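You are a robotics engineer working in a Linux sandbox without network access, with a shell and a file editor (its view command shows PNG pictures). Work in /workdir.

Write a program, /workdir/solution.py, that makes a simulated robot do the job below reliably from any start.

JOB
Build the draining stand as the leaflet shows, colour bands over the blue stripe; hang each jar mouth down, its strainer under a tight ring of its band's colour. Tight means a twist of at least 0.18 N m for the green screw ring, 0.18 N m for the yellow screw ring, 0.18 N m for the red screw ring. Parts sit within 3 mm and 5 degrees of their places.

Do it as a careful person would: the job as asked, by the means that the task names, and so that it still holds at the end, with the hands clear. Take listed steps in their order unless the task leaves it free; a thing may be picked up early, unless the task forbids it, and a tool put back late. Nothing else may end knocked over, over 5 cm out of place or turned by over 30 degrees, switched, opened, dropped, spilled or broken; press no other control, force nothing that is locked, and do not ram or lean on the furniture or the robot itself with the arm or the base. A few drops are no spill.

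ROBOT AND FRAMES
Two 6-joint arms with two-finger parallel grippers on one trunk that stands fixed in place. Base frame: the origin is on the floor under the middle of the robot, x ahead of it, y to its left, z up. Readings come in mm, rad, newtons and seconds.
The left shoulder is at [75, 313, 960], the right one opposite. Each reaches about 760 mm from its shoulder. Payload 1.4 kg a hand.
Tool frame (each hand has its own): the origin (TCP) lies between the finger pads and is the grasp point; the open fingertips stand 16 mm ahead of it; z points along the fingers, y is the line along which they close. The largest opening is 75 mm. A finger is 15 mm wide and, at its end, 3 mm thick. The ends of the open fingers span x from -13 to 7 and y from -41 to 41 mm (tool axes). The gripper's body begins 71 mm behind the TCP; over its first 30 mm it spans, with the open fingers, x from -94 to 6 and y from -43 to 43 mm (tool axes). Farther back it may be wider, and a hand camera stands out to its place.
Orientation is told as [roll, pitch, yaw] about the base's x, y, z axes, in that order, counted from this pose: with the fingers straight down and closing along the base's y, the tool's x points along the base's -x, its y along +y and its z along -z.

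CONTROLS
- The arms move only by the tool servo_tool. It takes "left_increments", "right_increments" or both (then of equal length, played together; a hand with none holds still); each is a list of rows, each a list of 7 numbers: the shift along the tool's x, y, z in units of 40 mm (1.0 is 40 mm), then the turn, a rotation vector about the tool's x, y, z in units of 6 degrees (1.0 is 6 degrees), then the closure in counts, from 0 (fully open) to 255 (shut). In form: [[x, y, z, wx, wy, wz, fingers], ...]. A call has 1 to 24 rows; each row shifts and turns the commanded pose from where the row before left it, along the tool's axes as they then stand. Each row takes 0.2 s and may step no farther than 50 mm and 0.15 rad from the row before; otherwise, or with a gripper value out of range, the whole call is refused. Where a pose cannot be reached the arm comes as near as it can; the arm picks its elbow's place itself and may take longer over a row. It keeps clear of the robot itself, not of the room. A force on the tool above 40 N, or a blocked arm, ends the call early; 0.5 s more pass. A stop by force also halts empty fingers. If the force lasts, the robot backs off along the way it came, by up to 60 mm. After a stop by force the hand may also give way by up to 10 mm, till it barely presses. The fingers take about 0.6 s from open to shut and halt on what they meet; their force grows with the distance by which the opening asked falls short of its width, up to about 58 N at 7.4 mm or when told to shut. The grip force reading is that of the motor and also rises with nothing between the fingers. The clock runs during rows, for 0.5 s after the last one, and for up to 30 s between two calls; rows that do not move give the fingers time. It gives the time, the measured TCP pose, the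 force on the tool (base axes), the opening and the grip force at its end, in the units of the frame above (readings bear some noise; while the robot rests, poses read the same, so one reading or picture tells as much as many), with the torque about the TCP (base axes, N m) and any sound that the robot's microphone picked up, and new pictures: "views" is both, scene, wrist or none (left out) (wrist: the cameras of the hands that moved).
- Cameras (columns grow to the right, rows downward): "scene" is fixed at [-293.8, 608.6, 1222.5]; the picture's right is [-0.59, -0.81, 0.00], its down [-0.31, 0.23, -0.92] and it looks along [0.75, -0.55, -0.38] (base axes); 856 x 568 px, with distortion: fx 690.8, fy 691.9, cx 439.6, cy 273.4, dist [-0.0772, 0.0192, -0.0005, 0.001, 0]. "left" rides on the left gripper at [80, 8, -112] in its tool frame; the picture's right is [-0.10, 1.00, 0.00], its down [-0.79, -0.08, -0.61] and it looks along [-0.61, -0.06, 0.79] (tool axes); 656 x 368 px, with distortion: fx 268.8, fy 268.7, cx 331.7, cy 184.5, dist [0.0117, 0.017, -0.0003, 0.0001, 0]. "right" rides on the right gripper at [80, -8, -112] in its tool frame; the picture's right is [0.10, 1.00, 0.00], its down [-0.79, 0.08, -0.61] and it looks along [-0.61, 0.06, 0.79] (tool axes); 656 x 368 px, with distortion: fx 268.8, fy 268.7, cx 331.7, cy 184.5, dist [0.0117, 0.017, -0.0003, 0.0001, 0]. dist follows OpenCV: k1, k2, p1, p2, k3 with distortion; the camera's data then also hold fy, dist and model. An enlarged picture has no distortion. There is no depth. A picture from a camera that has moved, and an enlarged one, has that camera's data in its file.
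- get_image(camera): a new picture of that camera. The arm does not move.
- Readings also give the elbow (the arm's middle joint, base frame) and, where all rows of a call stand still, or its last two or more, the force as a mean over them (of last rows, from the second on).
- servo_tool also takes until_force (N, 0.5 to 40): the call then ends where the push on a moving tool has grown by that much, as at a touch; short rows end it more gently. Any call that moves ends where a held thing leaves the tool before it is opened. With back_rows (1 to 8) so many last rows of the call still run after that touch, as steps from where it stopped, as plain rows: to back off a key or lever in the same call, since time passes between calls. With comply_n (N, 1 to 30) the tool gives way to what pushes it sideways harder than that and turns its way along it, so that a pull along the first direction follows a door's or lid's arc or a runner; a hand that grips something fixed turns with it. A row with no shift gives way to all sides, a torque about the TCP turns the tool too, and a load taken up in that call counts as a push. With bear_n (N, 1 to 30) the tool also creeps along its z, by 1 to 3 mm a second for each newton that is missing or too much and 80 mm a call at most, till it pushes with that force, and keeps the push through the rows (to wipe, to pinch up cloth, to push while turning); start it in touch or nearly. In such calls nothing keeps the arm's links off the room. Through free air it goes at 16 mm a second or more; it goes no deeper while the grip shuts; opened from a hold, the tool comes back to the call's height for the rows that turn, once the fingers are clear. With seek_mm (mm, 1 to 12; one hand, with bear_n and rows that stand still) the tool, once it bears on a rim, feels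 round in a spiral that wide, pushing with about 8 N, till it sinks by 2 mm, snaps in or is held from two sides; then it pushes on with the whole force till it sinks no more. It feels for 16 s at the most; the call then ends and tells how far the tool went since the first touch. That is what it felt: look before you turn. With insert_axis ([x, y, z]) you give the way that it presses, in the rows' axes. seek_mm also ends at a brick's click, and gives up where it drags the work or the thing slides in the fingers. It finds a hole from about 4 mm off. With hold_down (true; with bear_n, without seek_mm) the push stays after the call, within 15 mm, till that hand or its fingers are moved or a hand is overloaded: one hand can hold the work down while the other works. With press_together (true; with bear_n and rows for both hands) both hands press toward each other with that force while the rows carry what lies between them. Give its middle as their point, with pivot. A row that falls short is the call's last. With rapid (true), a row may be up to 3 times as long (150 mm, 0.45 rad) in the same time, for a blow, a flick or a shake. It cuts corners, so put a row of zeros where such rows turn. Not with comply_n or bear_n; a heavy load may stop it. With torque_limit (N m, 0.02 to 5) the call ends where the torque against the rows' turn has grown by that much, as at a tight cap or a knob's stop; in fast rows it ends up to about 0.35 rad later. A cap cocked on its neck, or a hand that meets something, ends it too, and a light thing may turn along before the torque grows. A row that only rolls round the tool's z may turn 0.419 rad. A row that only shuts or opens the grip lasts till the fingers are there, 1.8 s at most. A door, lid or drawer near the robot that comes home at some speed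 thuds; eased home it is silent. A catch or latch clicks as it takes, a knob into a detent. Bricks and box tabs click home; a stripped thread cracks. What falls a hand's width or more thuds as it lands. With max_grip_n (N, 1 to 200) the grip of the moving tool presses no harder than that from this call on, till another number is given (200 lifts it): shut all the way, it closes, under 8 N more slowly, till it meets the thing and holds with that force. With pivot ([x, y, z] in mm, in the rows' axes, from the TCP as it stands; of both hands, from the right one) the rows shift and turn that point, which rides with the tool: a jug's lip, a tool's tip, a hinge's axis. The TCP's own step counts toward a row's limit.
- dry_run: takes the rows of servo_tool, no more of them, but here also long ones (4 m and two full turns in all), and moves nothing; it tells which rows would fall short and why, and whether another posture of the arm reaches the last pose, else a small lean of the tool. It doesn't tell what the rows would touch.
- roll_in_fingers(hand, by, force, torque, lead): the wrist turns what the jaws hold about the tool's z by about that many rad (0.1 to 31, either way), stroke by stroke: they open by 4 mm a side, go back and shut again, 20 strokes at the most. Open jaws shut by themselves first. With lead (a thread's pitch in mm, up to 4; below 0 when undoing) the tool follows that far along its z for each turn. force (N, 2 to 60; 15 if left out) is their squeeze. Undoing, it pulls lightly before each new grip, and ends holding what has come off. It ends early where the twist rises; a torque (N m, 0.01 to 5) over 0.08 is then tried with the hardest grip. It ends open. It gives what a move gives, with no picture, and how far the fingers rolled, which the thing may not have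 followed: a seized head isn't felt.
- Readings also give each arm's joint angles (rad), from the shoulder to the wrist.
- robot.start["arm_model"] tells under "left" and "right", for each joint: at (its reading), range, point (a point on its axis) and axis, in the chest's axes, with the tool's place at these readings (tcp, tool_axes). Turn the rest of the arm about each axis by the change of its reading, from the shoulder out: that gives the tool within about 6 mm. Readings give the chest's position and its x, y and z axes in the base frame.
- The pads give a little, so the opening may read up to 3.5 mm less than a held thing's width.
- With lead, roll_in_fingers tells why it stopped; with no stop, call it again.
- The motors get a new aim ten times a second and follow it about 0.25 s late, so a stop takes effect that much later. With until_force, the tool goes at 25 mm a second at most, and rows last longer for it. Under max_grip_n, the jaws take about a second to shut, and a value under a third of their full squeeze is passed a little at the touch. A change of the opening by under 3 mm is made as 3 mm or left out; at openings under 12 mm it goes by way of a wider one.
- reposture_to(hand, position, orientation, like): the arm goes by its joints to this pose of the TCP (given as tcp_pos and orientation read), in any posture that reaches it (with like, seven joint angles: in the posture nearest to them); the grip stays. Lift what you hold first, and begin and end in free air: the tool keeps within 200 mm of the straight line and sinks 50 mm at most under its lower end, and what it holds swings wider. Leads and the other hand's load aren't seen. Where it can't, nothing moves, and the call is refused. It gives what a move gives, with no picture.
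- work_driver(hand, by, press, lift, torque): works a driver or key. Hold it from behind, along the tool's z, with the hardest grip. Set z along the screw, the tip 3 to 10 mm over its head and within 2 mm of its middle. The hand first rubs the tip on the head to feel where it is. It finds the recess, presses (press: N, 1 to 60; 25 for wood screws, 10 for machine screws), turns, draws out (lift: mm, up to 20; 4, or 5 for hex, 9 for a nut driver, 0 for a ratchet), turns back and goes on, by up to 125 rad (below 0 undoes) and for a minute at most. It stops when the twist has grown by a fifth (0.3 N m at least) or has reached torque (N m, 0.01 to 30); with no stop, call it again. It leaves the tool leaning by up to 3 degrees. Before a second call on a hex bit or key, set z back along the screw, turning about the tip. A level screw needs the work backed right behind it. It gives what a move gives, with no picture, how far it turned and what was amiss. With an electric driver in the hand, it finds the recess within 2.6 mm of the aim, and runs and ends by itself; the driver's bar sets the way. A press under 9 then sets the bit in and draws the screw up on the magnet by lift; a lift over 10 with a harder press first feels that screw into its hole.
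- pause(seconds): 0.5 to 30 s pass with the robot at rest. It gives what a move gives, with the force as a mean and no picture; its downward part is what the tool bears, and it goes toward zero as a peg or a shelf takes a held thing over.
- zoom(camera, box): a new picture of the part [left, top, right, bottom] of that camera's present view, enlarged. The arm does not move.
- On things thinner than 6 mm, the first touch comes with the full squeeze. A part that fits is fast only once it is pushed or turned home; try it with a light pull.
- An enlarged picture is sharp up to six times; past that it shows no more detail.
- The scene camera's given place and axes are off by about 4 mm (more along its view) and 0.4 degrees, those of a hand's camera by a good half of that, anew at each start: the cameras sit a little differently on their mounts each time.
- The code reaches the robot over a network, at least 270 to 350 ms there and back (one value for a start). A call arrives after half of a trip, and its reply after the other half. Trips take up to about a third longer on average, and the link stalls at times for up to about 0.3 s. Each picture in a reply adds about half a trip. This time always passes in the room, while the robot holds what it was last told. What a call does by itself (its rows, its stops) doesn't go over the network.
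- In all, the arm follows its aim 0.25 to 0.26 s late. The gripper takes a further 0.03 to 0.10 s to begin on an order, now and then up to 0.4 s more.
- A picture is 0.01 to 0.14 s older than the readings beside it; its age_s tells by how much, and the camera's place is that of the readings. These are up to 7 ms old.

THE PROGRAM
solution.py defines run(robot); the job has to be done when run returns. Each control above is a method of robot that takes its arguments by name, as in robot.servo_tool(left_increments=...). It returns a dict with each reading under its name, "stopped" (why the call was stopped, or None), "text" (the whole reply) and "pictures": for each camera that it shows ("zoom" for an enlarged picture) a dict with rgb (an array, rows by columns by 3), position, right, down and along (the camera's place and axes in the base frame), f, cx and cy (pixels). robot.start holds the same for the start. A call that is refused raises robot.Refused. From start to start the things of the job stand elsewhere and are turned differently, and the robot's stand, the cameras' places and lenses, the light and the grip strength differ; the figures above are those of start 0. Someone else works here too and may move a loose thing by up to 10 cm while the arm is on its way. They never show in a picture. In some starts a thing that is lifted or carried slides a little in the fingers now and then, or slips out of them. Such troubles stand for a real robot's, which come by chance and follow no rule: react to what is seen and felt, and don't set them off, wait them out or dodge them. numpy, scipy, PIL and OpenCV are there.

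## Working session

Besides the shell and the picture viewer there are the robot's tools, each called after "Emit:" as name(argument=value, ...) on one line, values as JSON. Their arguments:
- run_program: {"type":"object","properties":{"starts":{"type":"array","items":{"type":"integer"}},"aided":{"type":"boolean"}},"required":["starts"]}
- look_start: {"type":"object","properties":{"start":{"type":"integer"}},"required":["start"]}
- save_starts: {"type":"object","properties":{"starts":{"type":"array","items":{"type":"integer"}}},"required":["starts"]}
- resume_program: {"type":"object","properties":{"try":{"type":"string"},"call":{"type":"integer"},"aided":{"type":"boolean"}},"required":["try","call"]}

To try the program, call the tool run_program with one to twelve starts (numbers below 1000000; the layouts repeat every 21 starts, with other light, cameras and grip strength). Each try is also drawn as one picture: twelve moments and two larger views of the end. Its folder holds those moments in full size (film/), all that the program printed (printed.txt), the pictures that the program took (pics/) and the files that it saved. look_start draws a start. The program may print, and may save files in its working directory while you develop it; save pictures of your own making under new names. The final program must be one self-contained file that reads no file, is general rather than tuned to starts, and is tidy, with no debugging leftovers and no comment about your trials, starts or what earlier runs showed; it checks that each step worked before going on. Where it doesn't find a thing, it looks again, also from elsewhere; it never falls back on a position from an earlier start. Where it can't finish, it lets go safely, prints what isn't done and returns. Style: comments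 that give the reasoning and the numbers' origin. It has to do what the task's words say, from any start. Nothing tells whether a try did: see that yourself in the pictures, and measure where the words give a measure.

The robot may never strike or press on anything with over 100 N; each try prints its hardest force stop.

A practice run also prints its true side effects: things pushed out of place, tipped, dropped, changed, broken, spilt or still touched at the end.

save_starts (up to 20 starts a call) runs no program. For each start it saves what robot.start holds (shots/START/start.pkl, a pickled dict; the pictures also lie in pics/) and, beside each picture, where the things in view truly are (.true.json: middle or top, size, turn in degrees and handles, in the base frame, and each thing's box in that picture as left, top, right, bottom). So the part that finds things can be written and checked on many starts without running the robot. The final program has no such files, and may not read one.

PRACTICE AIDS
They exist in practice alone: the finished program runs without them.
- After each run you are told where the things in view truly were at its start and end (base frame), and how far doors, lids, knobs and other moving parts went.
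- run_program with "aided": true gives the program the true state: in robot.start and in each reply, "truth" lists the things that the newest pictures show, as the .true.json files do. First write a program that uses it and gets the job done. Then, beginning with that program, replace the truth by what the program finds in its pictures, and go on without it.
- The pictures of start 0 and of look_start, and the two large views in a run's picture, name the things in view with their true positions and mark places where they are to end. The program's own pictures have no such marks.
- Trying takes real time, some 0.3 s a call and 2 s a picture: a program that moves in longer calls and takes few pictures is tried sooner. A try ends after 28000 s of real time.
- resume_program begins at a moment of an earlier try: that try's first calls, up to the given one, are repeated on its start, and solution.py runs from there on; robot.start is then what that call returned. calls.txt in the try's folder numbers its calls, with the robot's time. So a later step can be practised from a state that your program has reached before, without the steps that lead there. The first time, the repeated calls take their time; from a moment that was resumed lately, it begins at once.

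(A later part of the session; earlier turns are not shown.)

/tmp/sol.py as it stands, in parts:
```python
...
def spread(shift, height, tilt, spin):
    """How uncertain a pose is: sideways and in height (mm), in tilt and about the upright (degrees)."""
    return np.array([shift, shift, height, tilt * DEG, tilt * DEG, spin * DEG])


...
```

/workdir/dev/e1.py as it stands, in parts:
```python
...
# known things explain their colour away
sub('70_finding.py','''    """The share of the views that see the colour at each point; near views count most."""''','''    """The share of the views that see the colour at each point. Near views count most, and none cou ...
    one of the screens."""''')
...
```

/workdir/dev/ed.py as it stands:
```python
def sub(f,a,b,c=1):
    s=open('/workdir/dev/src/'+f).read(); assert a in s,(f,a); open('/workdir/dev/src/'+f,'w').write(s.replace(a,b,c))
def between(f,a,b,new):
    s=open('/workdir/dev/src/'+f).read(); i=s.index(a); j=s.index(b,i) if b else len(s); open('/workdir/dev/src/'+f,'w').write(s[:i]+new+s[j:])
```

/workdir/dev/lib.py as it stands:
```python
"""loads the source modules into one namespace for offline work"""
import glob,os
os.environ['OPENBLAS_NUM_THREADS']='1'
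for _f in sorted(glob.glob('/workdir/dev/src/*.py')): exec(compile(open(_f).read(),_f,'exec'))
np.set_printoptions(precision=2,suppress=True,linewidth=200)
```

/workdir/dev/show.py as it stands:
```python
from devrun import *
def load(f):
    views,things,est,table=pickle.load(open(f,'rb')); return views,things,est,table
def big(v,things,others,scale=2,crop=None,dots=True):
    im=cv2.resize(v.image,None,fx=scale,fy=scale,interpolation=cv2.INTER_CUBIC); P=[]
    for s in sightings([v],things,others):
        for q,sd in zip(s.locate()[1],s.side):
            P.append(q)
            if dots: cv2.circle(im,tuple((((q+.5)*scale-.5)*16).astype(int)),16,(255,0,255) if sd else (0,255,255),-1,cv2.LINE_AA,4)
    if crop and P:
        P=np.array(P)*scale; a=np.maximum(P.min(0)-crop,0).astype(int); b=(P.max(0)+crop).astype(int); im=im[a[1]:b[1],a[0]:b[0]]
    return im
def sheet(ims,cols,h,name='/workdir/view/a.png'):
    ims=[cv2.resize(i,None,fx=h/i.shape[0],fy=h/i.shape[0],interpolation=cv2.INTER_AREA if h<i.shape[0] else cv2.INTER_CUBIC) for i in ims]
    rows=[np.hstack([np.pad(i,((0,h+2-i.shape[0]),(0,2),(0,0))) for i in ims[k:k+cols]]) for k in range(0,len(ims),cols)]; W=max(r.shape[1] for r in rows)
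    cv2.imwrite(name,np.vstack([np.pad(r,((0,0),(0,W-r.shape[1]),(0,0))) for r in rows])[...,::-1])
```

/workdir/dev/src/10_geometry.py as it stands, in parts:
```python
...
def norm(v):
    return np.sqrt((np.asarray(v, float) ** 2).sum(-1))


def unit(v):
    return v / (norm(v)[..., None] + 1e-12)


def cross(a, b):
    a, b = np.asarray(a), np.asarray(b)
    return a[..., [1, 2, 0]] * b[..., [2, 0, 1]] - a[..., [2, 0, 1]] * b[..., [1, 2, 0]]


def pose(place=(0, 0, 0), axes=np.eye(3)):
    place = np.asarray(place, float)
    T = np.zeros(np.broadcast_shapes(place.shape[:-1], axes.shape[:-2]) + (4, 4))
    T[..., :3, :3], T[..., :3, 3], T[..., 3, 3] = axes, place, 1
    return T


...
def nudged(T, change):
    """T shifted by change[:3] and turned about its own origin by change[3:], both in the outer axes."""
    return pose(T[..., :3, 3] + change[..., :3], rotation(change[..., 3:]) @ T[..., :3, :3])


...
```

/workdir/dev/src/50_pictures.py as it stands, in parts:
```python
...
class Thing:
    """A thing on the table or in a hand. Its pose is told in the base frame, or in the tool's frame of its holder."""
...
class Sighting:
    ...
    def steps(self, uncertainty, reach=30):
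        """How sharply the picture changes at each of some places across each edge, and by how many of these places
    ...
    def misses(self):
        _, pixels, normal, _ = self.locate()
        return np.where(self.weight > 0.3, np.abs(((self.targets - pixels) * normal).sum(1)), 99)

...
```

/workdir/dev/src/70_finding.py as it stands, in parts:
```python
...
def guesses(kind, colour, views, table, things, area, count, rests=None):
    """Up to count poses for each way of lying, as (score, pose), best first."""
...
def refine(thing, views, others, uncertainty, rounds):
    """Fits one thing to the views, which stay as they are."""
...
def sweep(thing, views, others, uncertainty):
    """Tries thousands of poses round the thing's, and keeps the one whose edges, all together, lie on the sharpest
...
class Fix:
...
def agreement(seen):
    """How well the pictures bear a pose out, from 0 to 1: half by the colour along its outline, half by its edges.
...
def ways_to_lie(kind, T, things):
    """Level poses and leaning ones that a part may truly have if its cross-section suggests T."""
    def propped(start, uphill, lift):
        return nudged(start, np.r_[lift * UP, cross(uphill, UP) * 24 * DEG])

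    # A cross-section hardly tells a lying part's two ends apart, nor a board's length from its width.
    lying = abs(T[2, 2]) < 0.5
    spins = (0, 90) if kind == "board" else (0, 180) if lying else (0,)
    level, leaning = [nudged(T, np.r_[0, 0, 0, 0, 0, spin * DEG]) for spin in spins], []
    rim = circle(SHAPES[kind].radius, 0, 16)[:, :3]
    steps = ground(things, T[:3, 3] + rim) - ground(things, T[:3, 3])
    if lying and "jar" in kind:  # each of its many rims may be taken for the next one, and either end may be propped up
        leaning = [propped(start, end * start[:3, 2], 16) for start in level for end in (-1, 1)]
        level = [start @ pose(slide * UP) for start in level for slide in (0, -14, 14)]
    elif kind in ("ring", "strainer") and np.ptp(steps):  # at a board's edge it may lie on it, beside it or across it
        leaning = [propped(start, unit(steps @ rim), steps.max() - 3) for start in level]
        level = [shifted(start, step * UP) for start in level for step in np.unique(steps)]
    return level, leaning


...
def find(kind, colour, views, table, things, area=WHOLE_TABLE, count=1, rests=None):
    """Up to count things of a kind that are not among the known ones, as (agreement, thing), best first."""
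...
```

View /workdir/view/a.png

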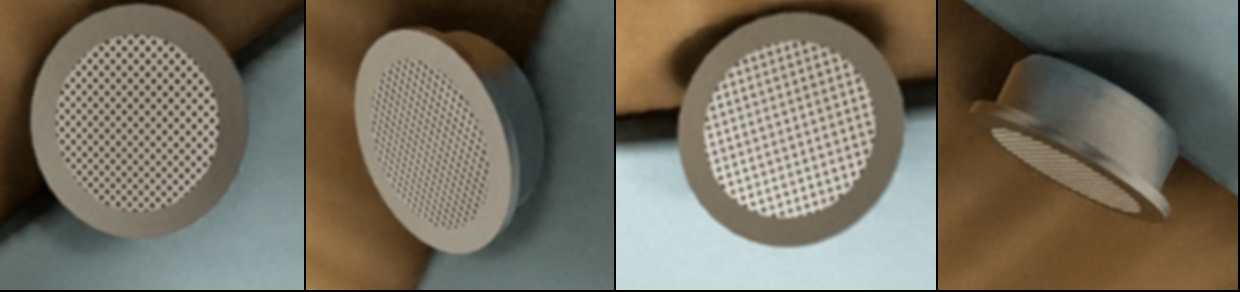

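```bash
cd /workdir/dev; cat > t_e.py <<'E'
from t_j import *
for f,c,tilt in (('28/s0032str',(408,-399,748),29),('34/s0039str',(424,-386,749),36),('34/s1294str',(423,-384,751),58)):
  views,things,est,table=load('/workdir/runs/027_start%s.pkl'%f)
  things=[t for t in things if not(t.kind=='strainer' and norm(t.pose[:3,3]-c)<30)]
  o=[]
  for dx in (0,1.3,2.2,-5.4):
    spot=np.array(c[:2])+[8+dx,dx]+np.array([[-25],[25]])
    r=find('strainer','steel',views[-2:],table,things,spot); o+=[(round(float(m),2),(x.pose[:3,3]-c).round().tolist(),round(np.degrees(np.arccos(x.pose[2,2])))) for m,x in r]
  print(f,tilt,o)
E
python - <<'E'
from ed import *
sub('70_finding.py','''    def propped(start, uphill, lift):
        return nudged(start, np.r_[lift * UP, cross(uphill, UP) * 24 * DEG])''','''    def propped(start, uphill, lift, lean):
        return nudged(start, np.r_[lift * UP, cross(uphill, UP) * lean * DEG])''')
sub('70_finding.py','end * start[:3, 2], 16)','end * start[:3, 2], 16, 24)')
sub('70_finding.py','[propped(start, unit(steps @ rim), steps.max() - 3) for start in level]','[propped(start, unit(steps @ rim), steps.max() - 2, lean) for start in level for lean in (24, 50)]')
E
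python t_e.py
```

```text
28/s0032str 29 [(0.75, [5.0, 2.0, 1.0], 31), (0.75, [5.0, 2.0, 1.0], 31), (0.75, [5.0, 2.0, 1.0], 31), (0.75, [5.0, 2.0, 1.0], 31)]
34/s0039str 36 [(0.64, [4.0, 1.0, 2.0], 37), (0.64, [5.0, 2.0, 1.0], 38), (0.65, [4.0, 1.0, 2.0], 38), (0.66, [4.0, 1.0, 2.0], 37)]
34/s1294str 58 [(0.39, [6.0, 5.0, -10.0], 0), (0.41, [2.0, 13.0, -9.0], 180), (0.44, [8.0, -7.0, 0.0], 0), (0.4, [7.0, -6.0, 0.0], 0)]
```

```bash
cd /workdir/dev; python - <<'E'
from t_j import *
for f,c,tilt in (('28/s0032str',(408,-399,748),29),('34/s0039str',(424,-386,749),36),('34/s1294str',(423,-384,751),58)):
  views,things,est,table=load('/workdir/runs/027_start%s.pkl'%f)
  things=[t for t in things if not(t.kind=='strainer' and norm(t.pose[:3,3]-c)<30)]; V=views[-2:]
  spot=np.array(c[:2])+[8,0]+np.array([[-25],[25]])
  for s,T in guesses('strainer','steel',V,table,things,spot,2)[:3]:
    o=[]
    for st in ways_to_lie('strainer',T,things)[1]:
        x=Thing('strainer',st,'steel'); sweep(x,V,things,spread(4,3,8,8)); seen=refine(x,V,things,LOOSE,[(3,False),(2,False),(1.5,False),(1.5,False)])
        hits=np.concatenate([s.misses()<s.reach/2.5 for s in seen]).mean() if seen else 0
        o.append((round(float(agreement(seen)),2),round(float(hits),2),(x.pose[:3,3]-c).round().tolist(),round(np.degrees(np.arccos(x.pose[2,2])))))
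    print(f,'%.2f'%s,(T[:3,3]-c).round(),o)
E
```

```text
28/s0032str 0.65 [ 5. -0. -6.] [(0.74, 0.79, [5.0, 2.0, 1.0], 31), (0.55, 0.76, [5.0, 5.0, -1.0], 46)]
28/s0032str 0.39 [ 5. -0. -6.] [(0.64, 0.48, [6.0, 2.0, 3.0], 148), (0.32, 0.44, [-0.0, 4.0, -1.0], 133)]
28/s0032str 0.22 [  8. -18.  -6.] []
34/s0039str 0.63 [ 8. -0. -8.] [(0.71, 0.8, [4.0, 1.0, 2.0], 35), (0.42, 0.6, [9.0, 0.0, 2.0], 54)]
34/s0039str 0.56 [14.  6. -8.] [(0.39, 0.62, [18.0, 6.0, -5.0], 156), (0.46, 0.66, [16.0, 2.0, -6.0], 120)]
34/s0039str 0.27 [23. 12.  2.] [(0.36, 0.55, [19.0, 9.0, -5.0], 27), (0.29, 0.52, [22.0, 4.0, -2.0], 64)]
34/s1294str 0.42 [  5.   3. -10.] [(0.4, 0.71, [4.0, 4.0, -5.0], 38), (0.38, 0.77, [3.0, 2.0, -0.0], 57)]
34/s1294str 0.40 [  8.   3. -10.] [(0.41, 0.53, [10.0, 5.0, -5.0], 155), (0.26, 0.5, [7.0, 2.0, -2.0], 125)]
34/s1294str 0.11 [ 17. -12. -10.] [(0.17, 0.37, [11.0, -13.0, 2.0], 14), (0.29, 0.5, [10.0, 2.0, -2.0], 56)]
```

```bash
cd /workdir/dev; (timeout 570 python mock.py 0 2 4 6 8 10 12 14 16 18 20 > o1.txt 2>&1 & timeout 570 python mock.py 1 3 5 7 9 11 13 15 17 19 > o2.txt 2>&1; wait); cat o1.txt o2.txt | awk '{printf "%s %s %s :", $1,$2,$3; for(i=4;i<=NF;i++) if($i ~ /BLIND|LIMIT|DRAW|<<|>>|\[|\]|Error/) printf " %s",$i; print ""}'
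```

```text
0 43s 1968 : <<hang_jar: found>> ['the jar']
2 35s 1748 : <<hang_jar: found>> ['the jar']
4 42s 1923 : <<hang_jar: found>> ['the jar']
6 37s 2247 : <<hang_jar: found>> ['the jar']
8 52s 2738 : []
10 50s 2684 : DRAW []
12 45s 1967 : <<hang_jar: found>> ['the jar']
14 43s 1890 : <<hang_jar: found>> ['the jar']
16 33s 1352 : <<hang_jar: found>> ['the jar']
18 42s 2592 : []
20 37s 1938 : <<hang_jar: found>> ['the jar']
1 45s 2647 : []
3 37s 1843 : <<hang_jar: found>> ['the jar']
5 45s 2624 : []
7 37s 2136 : <<hang_jar: found>> ['the jar']
9 40s 1935 : <<hang_jar: found>> ['the jar']
11 48s 1957 : <<hang_jar: found>> ['the jar']
13 41s 1829 : <<hang_jar: found>> ['the jar']
15 45s 2917 : []
17 46s 2694 : []
19 44s 2799 : []
```

Emit:
run_program(starts=[8,28,34,12,42,44,45,47,48,52,56,58], aided=true)

```text
start 8: the program ran to its end; ended at 1694 s after 1043 calls; force stops 0; side effects: none; picture: runs/028_start8/film.png
truly, at the start (base frame, mm): drip dish middle [538.0, 42.0, 746.0], turned -94.0 degrees; holed bar middle [511.0, 448.0, 765.0], turned 1.0 degrees; stand leg middle [604.0, 340.0, 785.0], turned -89.0 degrees; stand leg middle [605.0, 280.0, 785.0], turned -89.0 degrees; sprouting jar middle [639.0, -201.0, 796.0], turned 98.0 degrees; mesh strainer middle [358.0, -262.0, 751.0], turned 42.0 degrees; sprouting jar middle [413.0, -53.0, 786.0], turned -115.0 degrees; mesh strainer middle [360.0, 85.0, 741.0], turned -155.0 degrees; sprouting jar middle [387.0, -153.0, 796.0], turned -128.0 degrees; mesh strainer middle [456.0, -226.0, 751.0], turned -91.0 degrees; green screw ring middle [419.0, 165.0, 743.0], turned 0.0 degrees; yellow screw ring middle [414.0, 335.0, 753.0], turned -89.0 degrees; red screw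 ring middle [504.0, 337.0, 753.0], turned -89.0 degrees; draining stand parts board middle [497.0, -269.0, 740.0], turned -95.0 degrees; draining stand parts board middle [513.0, 368.0, 748.0], turned -89.0 degrees
truly, at the end (base frame, mm): drip dish middle [538.0, 43.0, 746.0], turned -94.0 degrees; holed bar middle [538.0, 42.0, 811.0], turned -94.0 degrees; stand leg middle [529.0, -81.0, 780.0], turned 86.0 degrees; stand leg middle [546.0, 167.0, 780.0], turned -94.0 degrees; sprouting jar middle [543.0, 116.0, 848.0], turned -94.0 degrees; mesh strainer middle [534.0, -33.0, 801.0], turned 79.0 degrees; sprouting jar middle [539.0, 42.0, 848.0], turned -89.0 degrees; mesh strainer middle [544.0, 116.0, 801.0], turned -164.0 degrees; sprouting jar middle [534.0, -33.0, 848.0], turned -14.0 degrees; mesh strainer middle [540.0, 42.0, 801.0], turned -153.0 degrees; green screw ring middle [543.0, 116.0, 800.0], turned 130.0 degrees; yellow screw ring middle [539.0, 42.0, 800.0], turned -176.0 degrees; red screw ring middle [534.0, -33.0, 800.0], turned -169.0 degrees; draining stand parts board middle [513.0, 368.0, 748.0], turned -89.0 degrees; draining stand parts board middle [497.0, -269.0, 740.0], turned -95.0 degrees
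hang_jar: the jar has slid in the fingers
END [] 1042 calls

start 28: the program ran to its end; ended at 1716 s after 1022 calls; force stops 0; side effects: none; picture: runs/028_start28/film.png
truly, at the start (base frame, mm): drip dish middle [491.0, 71.0, 746.0], turned -91.0 degrees; holed bar middle [460.0, 505.0, 765.0], turned -1.0 degrees; stand leg middle [547.0, 392.0, 785.0], turned -91.0 degrees; stand leg middle [546.0, 332.0, 785.0], turned -91.0 degrees; sprouting jar middle [610.0, 43.0, 786.0], turned 123.0 degrees; mesh strainer middle [310.0, -226.0, 751.0], turned 119.0 degrees; sprouting jar middle [647.0, -204.0, 762.0], turned 86.0 degrees; mesh strainer middle [368.0, -4.0, 741.0], turned 161.0 degrees; sprouting jar middle [494.0, -175.0, 796.0], turned 142.0 degrees; mesh strainer middle [408.0, -399.0, 748.0], turned -96.0 degrees; green screw ring middle [379.0, 262.0, 743.0], turned -41.0 degrees; yellow screw ring middle [357.0, 397.0, 753.0], turned -91.0 degrees; red screw ring middle [447.0, 395.0, 753.0], turned -91.0 degrees; draining stand parts board middle [458.0, 425.0, 748.0], turned -91.0 degrees; draining stand parts board middle [435.0, -256.0, 740.0], turned -91.0 degrees
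truly, at the end (base frame, mm): drip dish middle [491.0, 71.0, 746.0], turned -91.0 degrees; holed bar middle [492.0, 71.0, 811.0], turned -91.0 degrees; stand leg middle [489.0, -52.0, 780.0], turned -91.0 degrees; stand leg middle [494.0, 195.0, 780.0], turned -91.0 degrees; sprouting jar middle [493.0, 145.0, 848.0], turned -84.0 degrees; mesh strainer middle [493.0, 71.0, 801.0], turned -88.0 degrees; sprouting jar middle [493.0, 70.0, 848.0], turned 72.0 degrees; mesh strainer middle [491.0, -2.0, 801.0], turned 155.0 degrees; sprouting jar middle [491.0, -3.0, 848.0], turned 151.0 degrees; mesh strainer middle [493.0, 145.0, 801.0], turned 30.0 degrees; green screw ring middle [493.0, 145.0, 800.0], turned -60.0 degrees; yellow screw ring middle [493.0, 70.0, 800.0], turned 92.0 degrees; red screw ring middle [491.0, -3.0, 800.0], turned 43.0 degrees; draining stand parts board middle [458.0, 425.0, 748.0], turned -91.0 degrees; draining stand parts board middle [435.0, -256.0, 740.0], turned -91.0 degrees
END [] 1021 calls

start 34: the program ran to its end; ended at 1632 s after 962 calls; force stops 0; side effects: none; picture: runs/028_start34/film.png
truly, at the start (base frame, mm): drip dish middle [492.0, 85.0, 746.0], turned -91.0 degrees; holed bar middle [449.0, 485.0, 765.0], turned 7.0 degrees; stand leg middle [552.0, 388.0, 785.0], turned -83.0 degrees; stand leg middle [560.0, 328.0, 785.0], turned -83.0 degrees; sprouting jar middle [666.0, -142.0, 763.0], turned 92.0 degrees; mesh strainer middle [387.0, 144.0, 741.0], turned 55.0 degrees; sprouting jar middle [407.0, -238.0, 796.0], turned 132.0 degrees; mesh strainer middle [339.0, -34.0, 741.0], turned 66.0 degrees; sprouting jar middle [597.0, 1.0, 786.0], turned -5.0 degrees;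 mesh strainer middle [424.0, -386.0, 749.0], turned -72.0 degrees; green screw ring middle [418.0, 275.0, 753.0], turned 98.0 degrees; yellow screw ring middle [364.0, 364.0, 753.0], turned -83.0 degrees; red screw ring middle [453.0, 375.0, 753.0], turned -83.0 degrees; draining stand parts board middle [459.0, 406.0, 748.0], turned -83.0 degrees; draining stand parts board middle [461.0, -240.0, 740.0], turned -84.0 degrees
truly, at the end (base frame, mm): drip dish middle [492.0, 85.0, 746.0], turned -91.0 degrees; holed bar middle [493.0, 85.0, 811.0], turned -91.0 degrees; stand leg middle [495.0, 209.0, 780.0], turned -91.0 degrees; stand leg middle [491.0, -39.0, 780.0], turned -91.0 degrees; sprouting jar middle [494.0, 84.0, 848.0], turned 29.0 degrees; mesh strainer middle [494.0, 84.0, 801.0], turned -5.0 degrees; sprouting jar middle [493.0, 10.0, 848.0], turned -21.0 degrees; mesh strainer middle [493.0, 10.0, 801.0], turned 105.0 degrees; sprouting jar middle [495.0, 158.0, 848.0], turned 106.0 degrees; mesh strainer middle [496.0, 158.0, 801.0], turned 35.0 degrees; green screw ring middle [495.0, 158.0, 800.0], turned 105.0 degrees; yellow screw ring middle [494.0, 84.0, 800.0], turned 55.0 degrees; red screw ring middle [493.0, 10.0, 800.0], turned -8.0 degrees; draining stand parts board middle [459.0, 406.0, 748.0], turned -83.0 degrees; draining stand parts board middle [461.0, -240.0, 740.0], turned -84.0 degrees
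END [] 961 calls

start 12: the program ran to its end; ended at 2239 s after 1385 calls; force stops 0; side effects: none; picture: runs/028_start12/film.png
truly, at the start (base frame, mm): drip dish middle [454.0, 142.0, 746.0], turned -82.0 degrees; holed bar middle [464.0, 542.0, 765.0], turned 2.0 degrees; stand leg middle [558.0, 436.0, 785.0], turned -88.0 degrees; stand leg middle [561.0, 376.0, 785.0], turned -88.0 degrees; sprouting jar middle [640.0, -217.0, 786.0], turned 10.0 degrees; mesh strainer middle [548.0, -169.0, 751.0], turned 87.0 degrees; sprouting jar middle [413.0, -382.0, 762.0], turned -9.0 degrees; mesh strainer middle [657.0, -361.0, 741.0], turned -99.0 degrees; sprouting jar middle [546.0, -75.0, 796.0], turned 52.0 degrees; mesh strainer middle [302.0, -143.0, 749.0], turned 155.0 degrees; green screw ring middle [330.0, 332.0, 751.0], turned 28.0 degrees; yellow screw ring middle [368.0, 428.0, 753.0], turned -88.0 degrees; red screw ring middle [458.0, 432.0, 753.0], turned -88.0 degrees; draining stand parts board middle [467.0, 462.0, 748.0], turned -88.0 degrees; draining stand parts board middle [457.0, -170.0, 740.0], turned -91.0 degrees; napkin middle [631.0, -443.0, 757.0], its own corners [[739.0, -446.0, 741.0], [641.0, -408.0, 735.0], [521.0, -418.0, 736.0], [611.0, -502.0, 736.0]], 16% lying open
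truly, at the end (base frame, mm): drip dish middle [454.0, 142.0, 746.0], turned -82.0 degrees; holed bar middle [455.0, 142.0, 811.0], turned -82.0 degrees; stand leg middle [471.0, 19.0, 780.0], turned -83.0 degrees; stand leg middle [439.0, 265.0, 780.0], turned -82.0 degrees; sprouting jar middle [447.0, 215.0, 848.0], turned -5.0 degrees; mesh strainer middle [466.0, 70.0, 801.0], turned 48.0 degrees; sprouting jar middle [466.0, 69.0, 848.0], turned 156.0 degrees; mesh strainer middle [457.0, 142.0, 801.0], turned 70.0 degrees; sprouting jar middle [457.0, 142.0, 848.0], turned -75.0 degrees; mesh strainer middle [431.0, -9.0, 753.0], turned 104.0 degrees; green screw ring middle [447.0, 215.0, 800.0], turned 13.0 degrees; yellow screw ring middle [457.0, 142.0, 800.0], turned -8.0 degrees; red screw ring middle [466.0, 69.0, 800.0], turned 115.0 degrees; draining stand parts board middle [467.0, 462.0, 748.0], turned -88.0 degrees
hang_jar: the strainer isn't where it was
hang_jar: the strainer isn't where it was
END [] 1384 calls

start 42: the program ran to its end; ended at 2311 s after 1564 calls; force stops 0; side effects: none; picture: runs/028_start42/film.png
truly, at the start (base frame, mm): drip dish middle [540.0, 90.0, 746.0], turned -90.0 degrees; holed bar middle [513.0, 490.0, 765.0], turned -2.0 degrees; stand leg middle [599.0, 377.0, 785.0], turned -92.0 degrees; stand leg middle [597.0, 317.0, 785.0], turned -92.0 degrees; sprouting jar middle [425.0, 72.0, 786.0], turned -129.0 degrees; mesh strainer middle [556.0, -284.0, 751.0], turned -175.0 degrees; sprouting jar middle [646.0, -256.0, 796.0], turned 46.0 degrees; mesh strainer middle [781.0, -371.0, 741.0], turned 47.0 degrees; sprouting jar middle [644.0, -43.0, 762.0], turned 4.0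 degrees; mesh strainer middle [430.0, -220.0, 751.0], turned -97.0 degrees; green screw ring middle [341.0, 226.0, 743.0], turned -156.0 degrees; yellow screw ring middle [409.0, 383.0, 753.0], turned -92.0 degrees; red screw ring middle [499.0, 380.0, 753.0], turned -92.0 degrees; draining stand parts board middle [508.0, -246.0, 740.0], turned -88.0 degrees; draining stand parts board middle [510.0, 410.0, 748.0], turned -92.0 degrees
truly, at the end (base frame, mm): drip dish middle [540.0, 90.0, 746.0], turned -90.0 degrees; holed bar middle [540.0, 90.0, 811.0], turned -90.0 degrees; stand leg middle [540.0, -34.0, 780.0], turned 90.0 degrees; stand leg middle [540.0, 214.0, 780.0], turned -90.0 degrees; sprouting jar middle [541.0, 89.0, 848.0], turned 130.0 degrees; mesh strainer middle [541.0, 89.0, 801.0], turned 82.0 degrees; sprouting jar middle [541.0, 164.0, 848.0], turned -101.0 degrees; mesh strainer middle [542.0, 164.0, 801.0], turned 18.0 degrees; sprouting jar middle [539.0, 16.0, 848.0], turned -159.0 degrees; mesh strainer middle [540.0, 16.0, 801.0], turned 76.0 degrees; green screw ring middle [541.0, 164.0, 800.0], turned 37.0 degrees; yellow screw ring middle [541.0, 89.0, 800.0], turned -98.0 degrees; red screw ring middle [539.0, 16.0, 800.0], turned 45.0 degrees; draining stand parts board middle [510.0, 410.0, 748.0], turned -92.0 degrees
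build_stand: there is no way to take the leg to its place
build_stand: the bar doesn't sit in its place
END [] 1563 calls

start 44: the program ran to its end; ended at 1663 s after 1004 calls; force stops 0; side effects: none; picture: runs/028_start44/film.png
truly, at the start (base frame, mm): drip dish middle [440.0, 140.0, 746.0], turned -90.0 degrees; holed bar middle [410.0, 530.0, 765.0], turned 0.0 degrees; stand leg middle [500.0, 420.0, 785.0], turned -90.0 degrees; stand leg middle [500.0, 360.0, 785.0], turned -90.0 degrees; sprouting jar middle [311.0, 2.0, 786.0], turned -45.0 degrees; mesh strainer middle [609.0, -340.0, 741.0], turned -36.0 degrees; sprouting jar middle [349.0, -224.0, 796.0], turned -131.0 degrees; mesh strainer middle [336.0, -358.0, 741.0], turned 51.0 degrees; sprouting jar middle [349.0, -92.0, 796.0], turned -95.0 degrees; mesh strainer middle [570.0, -200.0, 747.0], turned 47.0 degrees; green screw ring middle [263.0, 268.0, 743.0], turned 54.0 degrees; yellow screw ring middle [310.0, 420.0, 753.0], turned -90.0 degrees; red screw ring middle [400.0, 420.0, 753.0], turned -90.0 degrees; draining stand parts board middle [410.0, -170.0, 740.0], turned -90.0 degrees; draining stand parts board middle [410.0, 450.0, 748.0], turned -90.0 degrees
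truly, at the end (base frame, mm): drip dish middle [440.0, 140.0, 746.0], turned -90.0 degrees; holed bar middle [441.0, 139.0, 811.0], turned -90.0 degrees; stand leg middle [440.0, 16.0, 780.0], turned -90.0 degrees; stand leg middle [440.0, 264.0, 780.0], turned -90.0 degrees; sprouting jar middle [441.0, 212.0, 848.0], turned 136.0 degrees; mesh strainer middle [441.0, 212.0, 801.0], turned 79.0 degrees; sprouting jar middle [441.0, 138.0, 848.0], turned -178.0 degrees; mesh strainer middle [442.0, 65.0, 801.0], turned -28.0 degrees; sprouting jar middle [441.0, 65.0, 848.0], turned -178.0 degrees; mesh strainer middle [442.0, 138.0, 801.0], turned 158.0 degrees; green screw ring middle [441.0, 212.0, 800.0], turned 99.0 degrees; yellow screw ring middle [441.0, 138.0, 800.0], turned -92.0 degrees; red screw ring middle [441.0, 65.0, 800.0], turned -140.0 degrees; draining stand parts board middle [410.0, 450.0, 748.0], turned -90.0 degrees; draining stand parts board middle [410.0, -170.0, 740.0], turned -90.0 degrees
hang_jar: the strainer isn't where it was
hang_jar: the jar isn't where it was
hang_jar: the ring can't be put down from that grip
END [] 1003 calls

start 45: the program ran to its end; ended at 1600 s after 1029 calls; force stops 0; side effects: none; picture: runs/028_start45/film.png
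truly, at the start (base frame, mm): drip dish middle [497.0, 35.0, 746.0], turned -89.0 degrees; holed bar middle [458.0, 458.0, 765.0], turned 1.0 degrees; stand leg middle [550.0, 350.0, 785.0], turned -89.0 degrees; stand leg middle [551.0, 290.0, 785.0], turned -89.0 degrees; sprouting jar middle [670.0, -147.0, 781.0], turned -87.0 degrees; mesh strainer middle [313.0, -134.0, 751.0], turned -162.0 degrees; sprouting jar middle [414.0, -181.0, 796.0], turned -110.0 degrees; mesh strainer middle [557.0, -333.0, 751.0], turned 102.0 degrees; sprouting jar middle [544.0, -446.0, 786.0], turned -117.0 degrees; mesh strainer middle [620.0, -284.0, 747.0], turned -79.0 degrees; green screw ring middle [377.0, 8.0, 743.0], turned 178.0 degrees; yellow screw ring middle [360.0, 346.0, 753.0], turned -89.0 degrees; red screw ring middle [450.0, 348.0, 753.0], turned -89.0 degrees; draining stand parts board middle [459.0, -261.0, 740.0], turned -90.0 degrees; draining stand parts board middle [460.0, 378.0, 748.0], turned -89.0 degrees
truly, at the end (base frame, mm): drip dish middle [498.0, 35.0, 746.0], turned -89.0 degrees; holed bar middle [498.0, 35.0, 811.0], turned -89.0 degrees; stand leg middle [500.0, -89.0, 780.0], turned -88.0 degrees; stand leg middle [495.0, 159.0, 780.0], turned -89.0 degrees; sprouting jar middle [497.0, 109.0, 848.0], turned 70.0 degrees; mesh strainer middle [500.0, -40.0, 801.0], turned -96.0 degrees; sprouting jar middle [500.0, -40.0, 848.0], turned -106.0 degrees; mesh strainer middle [500.0, 34.0, 801.0], turned -94.0 degrees; sprouting jar middle [499.0, 34.0, 848.0], turned 98.0 degrees; mesh strainer middle [497.0, 109.0, 801.0], turned -158.0 degrees; green screw ring middle [497.0, 109.0, 800.0], turned 25.0 degrees; yellow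 screw ring middle [499.0, 34.0, 800.0], turned 166.0 degrees; red screw ring middle [500.0, -40.0, 800.0], turned 38.0 degrees; draining stand parts board middle [460.0, 378.0, 748.0], turned -89.0 degrees; draining stand parts board middle [459.0, -261.0, 740.0], turned -90.0 degrees
END [] 1028 calls

start 47: the program ran to its end; ended at 1722 s after 994 calls; force stops 0; side effects: none; picture: runs/028_start47/film.png
truly, at the start (base frame, mm): drip dish middle [407.0, 94.0, 746.0], turned -81.0 degrees; holed bar middle [403.0, 501.0, 765.0], turned 0.0 degrees; stand leg middle [493.0, 391.0, 785.0], turned -90.0 degrees; stand leg middle [493.0, 331.0, 785.0], turned -90.0 degrees; sprouting jar middle [508.0, -36.0, 763.0], turned 173.0 degrees; mesh strainer middle [480.0, -245.0, 751.0], turned 1.0 degrees; sprouting jar middle [279.0, -20.0, 762.0], turned 177.0 degrees; mesh strainer middle [590.0, -200.0, 741.0], turned 72.0 degrees; sprouting jar middle [425.0, -344.0, 796.0], turned 95.0 degrees; mesh strainer middle [665.0, -277.0, 741.0], turned -61.0 degrees; green screw ring middle [309.0, 322.0, 753.0], turned -64.0 degrees; yellow screw ring middle [303.0, 391.0, 753.0], turned -90.0 degrees; red screw ring middle [393.0, 391.0, 753.0], turned -90.0 degrees; napkin middle [581.0, -494.0, 757.0], its own corners [[689.0, -496.0, 741.0], [591.0, -458.0, 735.0], [471.0, -468.0, 736.0], [560.0, -552.0, 736.0]], 16% lying open; draining stand parts board middle [403.0, 421.0, 748.0], turned -90.0 degrees; draining stand parts board middle [394.0, -232.0, 740.0], turned -94.0 degrees
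truly, at the end (base frame, mm): drip dish middle [407.0, 94.0, 746.0], turned -81.0 degrees; holed bar middle [407.0, 94.0, 811.0], turned 98.0 degrees; stand leg middle [388.0, 217.0, 780.0], turned -81.0 degrees; stand leg middle [425.0, -29.0, 780.0], turned -81.0 degrees; sprouting jar middle [397.0, 166.0, 848.0], turned 64.0 degrees; mesh strainer middle [419.0, 20.0, 801.0], turned 26.0 degrees; sprouting jar middle [419.0, 20.0, 848.0], turned 130.0 degrees; mesh strainer middle [408.0, 92.0, 801.0], turned -38.0 degrees; sprouting jar middle [408.0, 92.0, 848.0], turned 122.0 degrees; mesh strainer middle [398.0, 166.0, 801.0], turned -172.0 degrees; green screw ring middle [419.0, 20.0, 800.0], turned -42.0 degrees; yellow screw ring middle [408.0, 92.0, 800.0], turned -60.0 degrees; red screw ring middle [397.0, 166.0, 800.0], turned 17.0 degrees; draining stand parts board middle [403.0, 421.0, 748.0], turned -90.0 degrees; draining stand parts board middle [394.0, -232.0, 740.0], turned -94.0 degrees
hang_jar: the ring isn't where it was
END [] 993 calls

start 48: the program ran to its end; ended at 1799 s after 1116 calls; force stops 0; side effects: none; picture: runs/028_start48/film.png
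truly, at the start (base frame, mm): drip dish middle [526.0, 186.0, 746.0], turned -96.0 degrees; holed bar middle [511.0, 606.0, 765.0], turned 2.0 degrees; stand leg middle [605.0, 499.0, 785.0], turned -88.0 degrees; stand leg middle [607.0, 439.0, 785.0], turned -88.0 degrees; sprouting jar middle [534.0, -172.0, 796.0], turned 81.0 degrees; mesh strainer middle [654.0, 109.0, 741.0], turned -56.0 degrees; sprouting jar middle [364.0, -262.0, 796.0], turned 98.0 degrees; mesh strainer middle [655.0, -184.0, 748.0], turned -1.0 degrees; sprouting jar middle [550.0, -340.0, 762.0], turned -177.0 degrees; mesh strainer middle [505.0, -364.0, 741.0], turned 66.0 degrees; green screw ring middle [370.0, 226.0, 743.0], turned -117.0 degrees; yellow screw ring middle [415.0, 492.0, 753.0], turned -88.0 degrees; red screw ring middle [505.0, 496.0, 753.0], turned -88.0 degrees; draining stand parts board middle [492.0, -135.0, 740.0], turned -84.0 degrees; draining stand parts board middle [514.0, 526.0, 748.0], turned -88.0 degrees
truly, at the end (base frame, mm): drip dish middle [525.0, 186.0, 746.0], turned -96.0 degrees; holed bar middle [526.0, 185.0, 811.0], turned -96.0 degrees; stand leg middle [513.0, 62.0, 780.0], turned -96.0 degrees; stand leg middle [538.0, 309.0, 780.0], turned -96.0 degrees; sprouting jar middle [527.0, 185.0, 848.0], turned -99.0 degrees; mesh strainer middle [520.0, 111.0, 801.0], turned -18.0 degrees; sprouting jar middle [520.0, 111.0, 848.0], turned 152.0 degrees; mesh strainer middle [535.0, 259.0, 801.0], turned 104.0 degrees; sprouting jar middle [534.0, 259.0, 848.0], turned -10.0 degrees; mesh strainer middle [528.0, 185.0, 801.0], turned 117.0 degrees; green screw ring middle [534.0, 259.0, 800.0], turned 14.0 degrees; yellow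 screw ring middle [527.0, 185.0, 800.0], turned 3.0 degrees; red screw ring middle [520.0, 111.0, 800.0], turned 16.0 degrees; draining stand parts board middle [514.0, 526.0, 748.0], turned -88.0 degrees
hang_jar: the ring isn't where it was
END [] 1115 calls

start 52: the program ran to its end; ended at 1798 s after 1119 calls; force stops 0; side effects: none; picture: runs/028_start52/film.png
truly, at the start (base frame, mm): drip dish middle [472.0, 40.0, 746.0], turned -96.0 degrees; holed bar middle [456.0, 425.0, 765.0], turned -1.0 degrees; stand leg middle [544.0, 313.0, 785.0], turned -91.0 degrees; stand leg middle [542.0, 253.0, 785.0], turned -91.0 degrees; sprouting jar middle [309.0, -14.0, 786.0], turned 170.0 degrees; mesh strainer middle [331.0, 70.0, 741.0], turned 148.0 degrees; sprouting jar middle [603.0, -108.0, 786.0], turned -147.0 degrees; mesh strainer middle [403.0, -204.0, 751.0], turned 105.0 degrees; sprouting jar middle [446.0, -384.0, 796.0], turned -76.0 degrees; mesh strainer middle [738.0, -368.0, 741.0], turned -96.0 degrees; green screw ring middle [507.0, 503.0, 743.0], turned -174.0 degrees; yellow screw ring middle [354.0, 317.0, 753.0], turned -91.0 degrees; red screw ring middle [444.0, 315.0, 753.0], turned -91.0 degrees; draining stand parts board middle [446.0, -269.0, 740.0], turned -93.0 degrees; draining stand parts board middle [454.0, 345.0, 748.0], turned -91.0 degrees
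truly, at the end (base frame, mm): drip dish middle [472.0, 40.0, 746.0], turned -96.0 degrees; holed bar middle [473.0, 39.0, 811.0], turned -96.0 degrees; stand leg middle [461.0, -84.0, 780.0], turned -96.0 degrees; stand leg middle [485.0, 163.0, 780.0], turned -96.0 degrees; sprouting jar middle [473.0, 38.0, 848.0], turned -116.0 degrees; mesh strainer middle [474.0, 38.0, 801.0], turned 53.0 degrees; sprouting jar middle [481.0, 112.0, 848.0], turned -148.0 degrees; mesh strainer middle [465.0, -33.0, 801.0], turned -48.0 degrees; sprouting jar middle [465.0, -33.0, 848.0], turned 51.0 degrees; mesh strainer middle [481.0, 112.0, 801.0], turned 78.0 degrees; green screw ring middle [481.0, 112.0, 800.0], turned 78.0 degrees; yellow screw ring middle [473.0, 38.0, 800.0], turned 31.0 degrees; red screw ring middle [465.0, -33.0, 800.0], turned 154.0 degrees; draining stand parts board middle [454.0, 345.0, 748.0], turned -91.0 degrees; draining stand parts board middle [446.0, -269.0, 740.0], turned -93.0 degrees
hang_jar: the strainer isn't where it was
hang_jar: the strainer isn't where it was
END [] 1118 calls

start 56: the program ran to its end; ended at 1830 s after 1187 calls; force stops 0; side effects: none; picture: runs/028_start56/film.png
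truly, at the start (base frame, mm): drip dish middle [540.0, 40.0, 746.0], turned -90.0 degrees; holed bar middle [525.0, 433.0, 765.0], turned -5.0 degrees; stand leg middle [606.0, 316.0, 785.0], turned -95.0 degrees; stand leg middle [601.0, 256.0, 785.0], turned -95.0 degrees; sprouting jar middle [656.0, -223.0, 796.0], turned 176.0 degrees; mesh strainer middle [650.0, -86.0, 741.0], turned 123.0 degrees; sprouting jar middle [441.0, -450.0, 790.0], turned -51.0 degrees; mesh strainer middle [367.0, -198.0, 751.0], turned -109.0 degrees; sprouting jar middle [744.0, -335.0, 762.0], turned 93.0 degrees; mesh strainer middle [434.0, -348.0, 751.0], turned -175.0 degrees; green screw ring middle [438.0, -72.0, 743.0], turned 50.0 degrees; yellow screw ring middle [416.0, 332.0, 753.0], turned -95.0 degrees; red screw ring middle [506.0, 324.0, 753.0], turned -95.0 degrees; draining stand parts board middle [512.0, -275.0, 740.0], turned -86.0 degrees; draining stand parts board middle [518.0, 353.0, 748.0], turned -95.0 degrees
truly, at the end (base frame, mm): drip dish middle [540.0, 40.0, 746.0], turned -90.0 degrees; holed bar middle [541.0, 40.0, 811.0], turned -90.0 degrees; stand leg middle [540.0, -84.0, 780.0], turned -90.0 degrees; stand leg middle [540.0, 164.0, 780.0], turned -90.0 degrees; sprouting jar middle [542.0, 40.0, 848.0], turned -82.0 degrees; mesh strainer middle [541.0, 113.0, 801.0], turned 166.0 degrees; sprouting jar middle [542.0, -35.0, 848.0], turned 44.0 degrees; mesh strainer middle [542.0, -35.0, 801.0], turned 147.0 degrees; sprouting jar middle [541.0, 113.0, 848.0], turned 3.0 degrees; mesh strainer middle [542.0, 39.0, 801.0], turned 155.0 degrees; green screw ring middle [541.0, 113.0, 800.0], turned 8.0 degrees; yellow screw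 ring middle [542.0, 40.0, 800.0], turned -165.0 degrees; red screw ring middle [542.0, -35.0, 800.0], turned 102.0 degrees; draining stand parts board middle [518.0, 353.0, 748.0], turned -95.0 degrees
truly, parts that move: pizza box right back ear turns from 90 (shut) to 0 (open) degrees: 0 at the start, 0 to 0 on the way, 0 at the end; pizza box right side turns from 90 (shut) to 0 (open) degrees: 0 at the start, 0 to 0 on the way, 0 at the end
END [] 1186 calls

start 58: the program ran to its end; ended at 1693 s after 1000 calls; force stops 0; side effects: none; picture: runs/028_start58/film.png
truly, at the start (base frame, mm): drip dish middle [443.0, 38.0, 746.0], turned -101.0 degrees; holed bar middle [427.0, 449.0, 765.0], turned -12.0 degrees; stand leg middle [493.0, 323.0, 785.0], turned -102.0 degrees; stand leg middle [481.0, 264.0, 785.0], turned -102.0 degrees; sprouting jar middle [248.0, -53.0, 786.0], turned 55.0 degrees; mesh strainer middle [526.0, -354.0, 751.0], turned -55.0 degrees; sprouting jar middle [495.0, -270.0, 796.0], turned -90.0 degrees; mesh strainer middle [268.0, -130.0, 749.0], turned -24.0 degrees; sprouting jar middle [391.0, -451.0, 786.0], turned 30.0 degrees; mesh strainer middle [569.0, -154.0, 748.0], turned 132.0 degrees; green screw ring middle [260.0, 269.0, 753.0], turned 127.0 degrees; yellow screw ring middle [307.0, 361.0, 753.0], turned -102.0 degrees; red screw ring middle [395.0, 343.0, 753.0], turned -102.0 degrees; draining stand parts board middle [410.0, -270.0, 740.0], turned -90.0 degrees; draining stand parts board middle [411.0, 370.0, 748.0], turned -102.0 degrees; napkin middle [581.0, -544.0, 757.0], its own corners [[689.0, -546.0, 741.0], [591.0, -508.0, 735.0], [471.0, -518.0, 736.0], [560.0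, -602.0, 736.0]], 16% lying open
truly, at the end (base frame, mm): drip dish middle [443.0, 38.0, 746.0], turned -101.0 degrees; holed bar middle [444.0, 38.0, 811.0], turned -101.0 degrees; stand leg middle [421.0, -84.0, 780.0], turned -101.0 degrees; stand leg middle [467.0, 160.0, 780.0], turned -101.0 degrees; sprouting jar middle [459.0, 111.0, 848.0], turned -121.0 degrees; mesh strainer middle [432.0, -35.0, 801.0], turned 58.0 degrees; sprouting jar middle [446.0, 38.0, 848.0], turned -158.0 degrees; mesh strainer middle [446.0, 37.0, 801.0], turned 124.0 degrees; sprouting jar middle [432.0, -35.0, 848.0], turned 49.0 degrees; mesh strainer middle [459.0, 111.0, 801.0], turned -47.0 degrees; green screw ring middle [459.0, 111.0, 800.0], turned 19.0 degrees; yellow screw ring middle [446.0, 38.0, 800.0], turned -11.0 degrees; red screw ring middle [432.0, -35.0, 800.0], turned -164.0 degrees; draining stand parts board middle [411.0, 370.0, 748.0], turned -102.0 degrees; draining stand parts board middle [410.0, -270.0, 740.0], turned -90.0 degrees
END [] 999 calls
```

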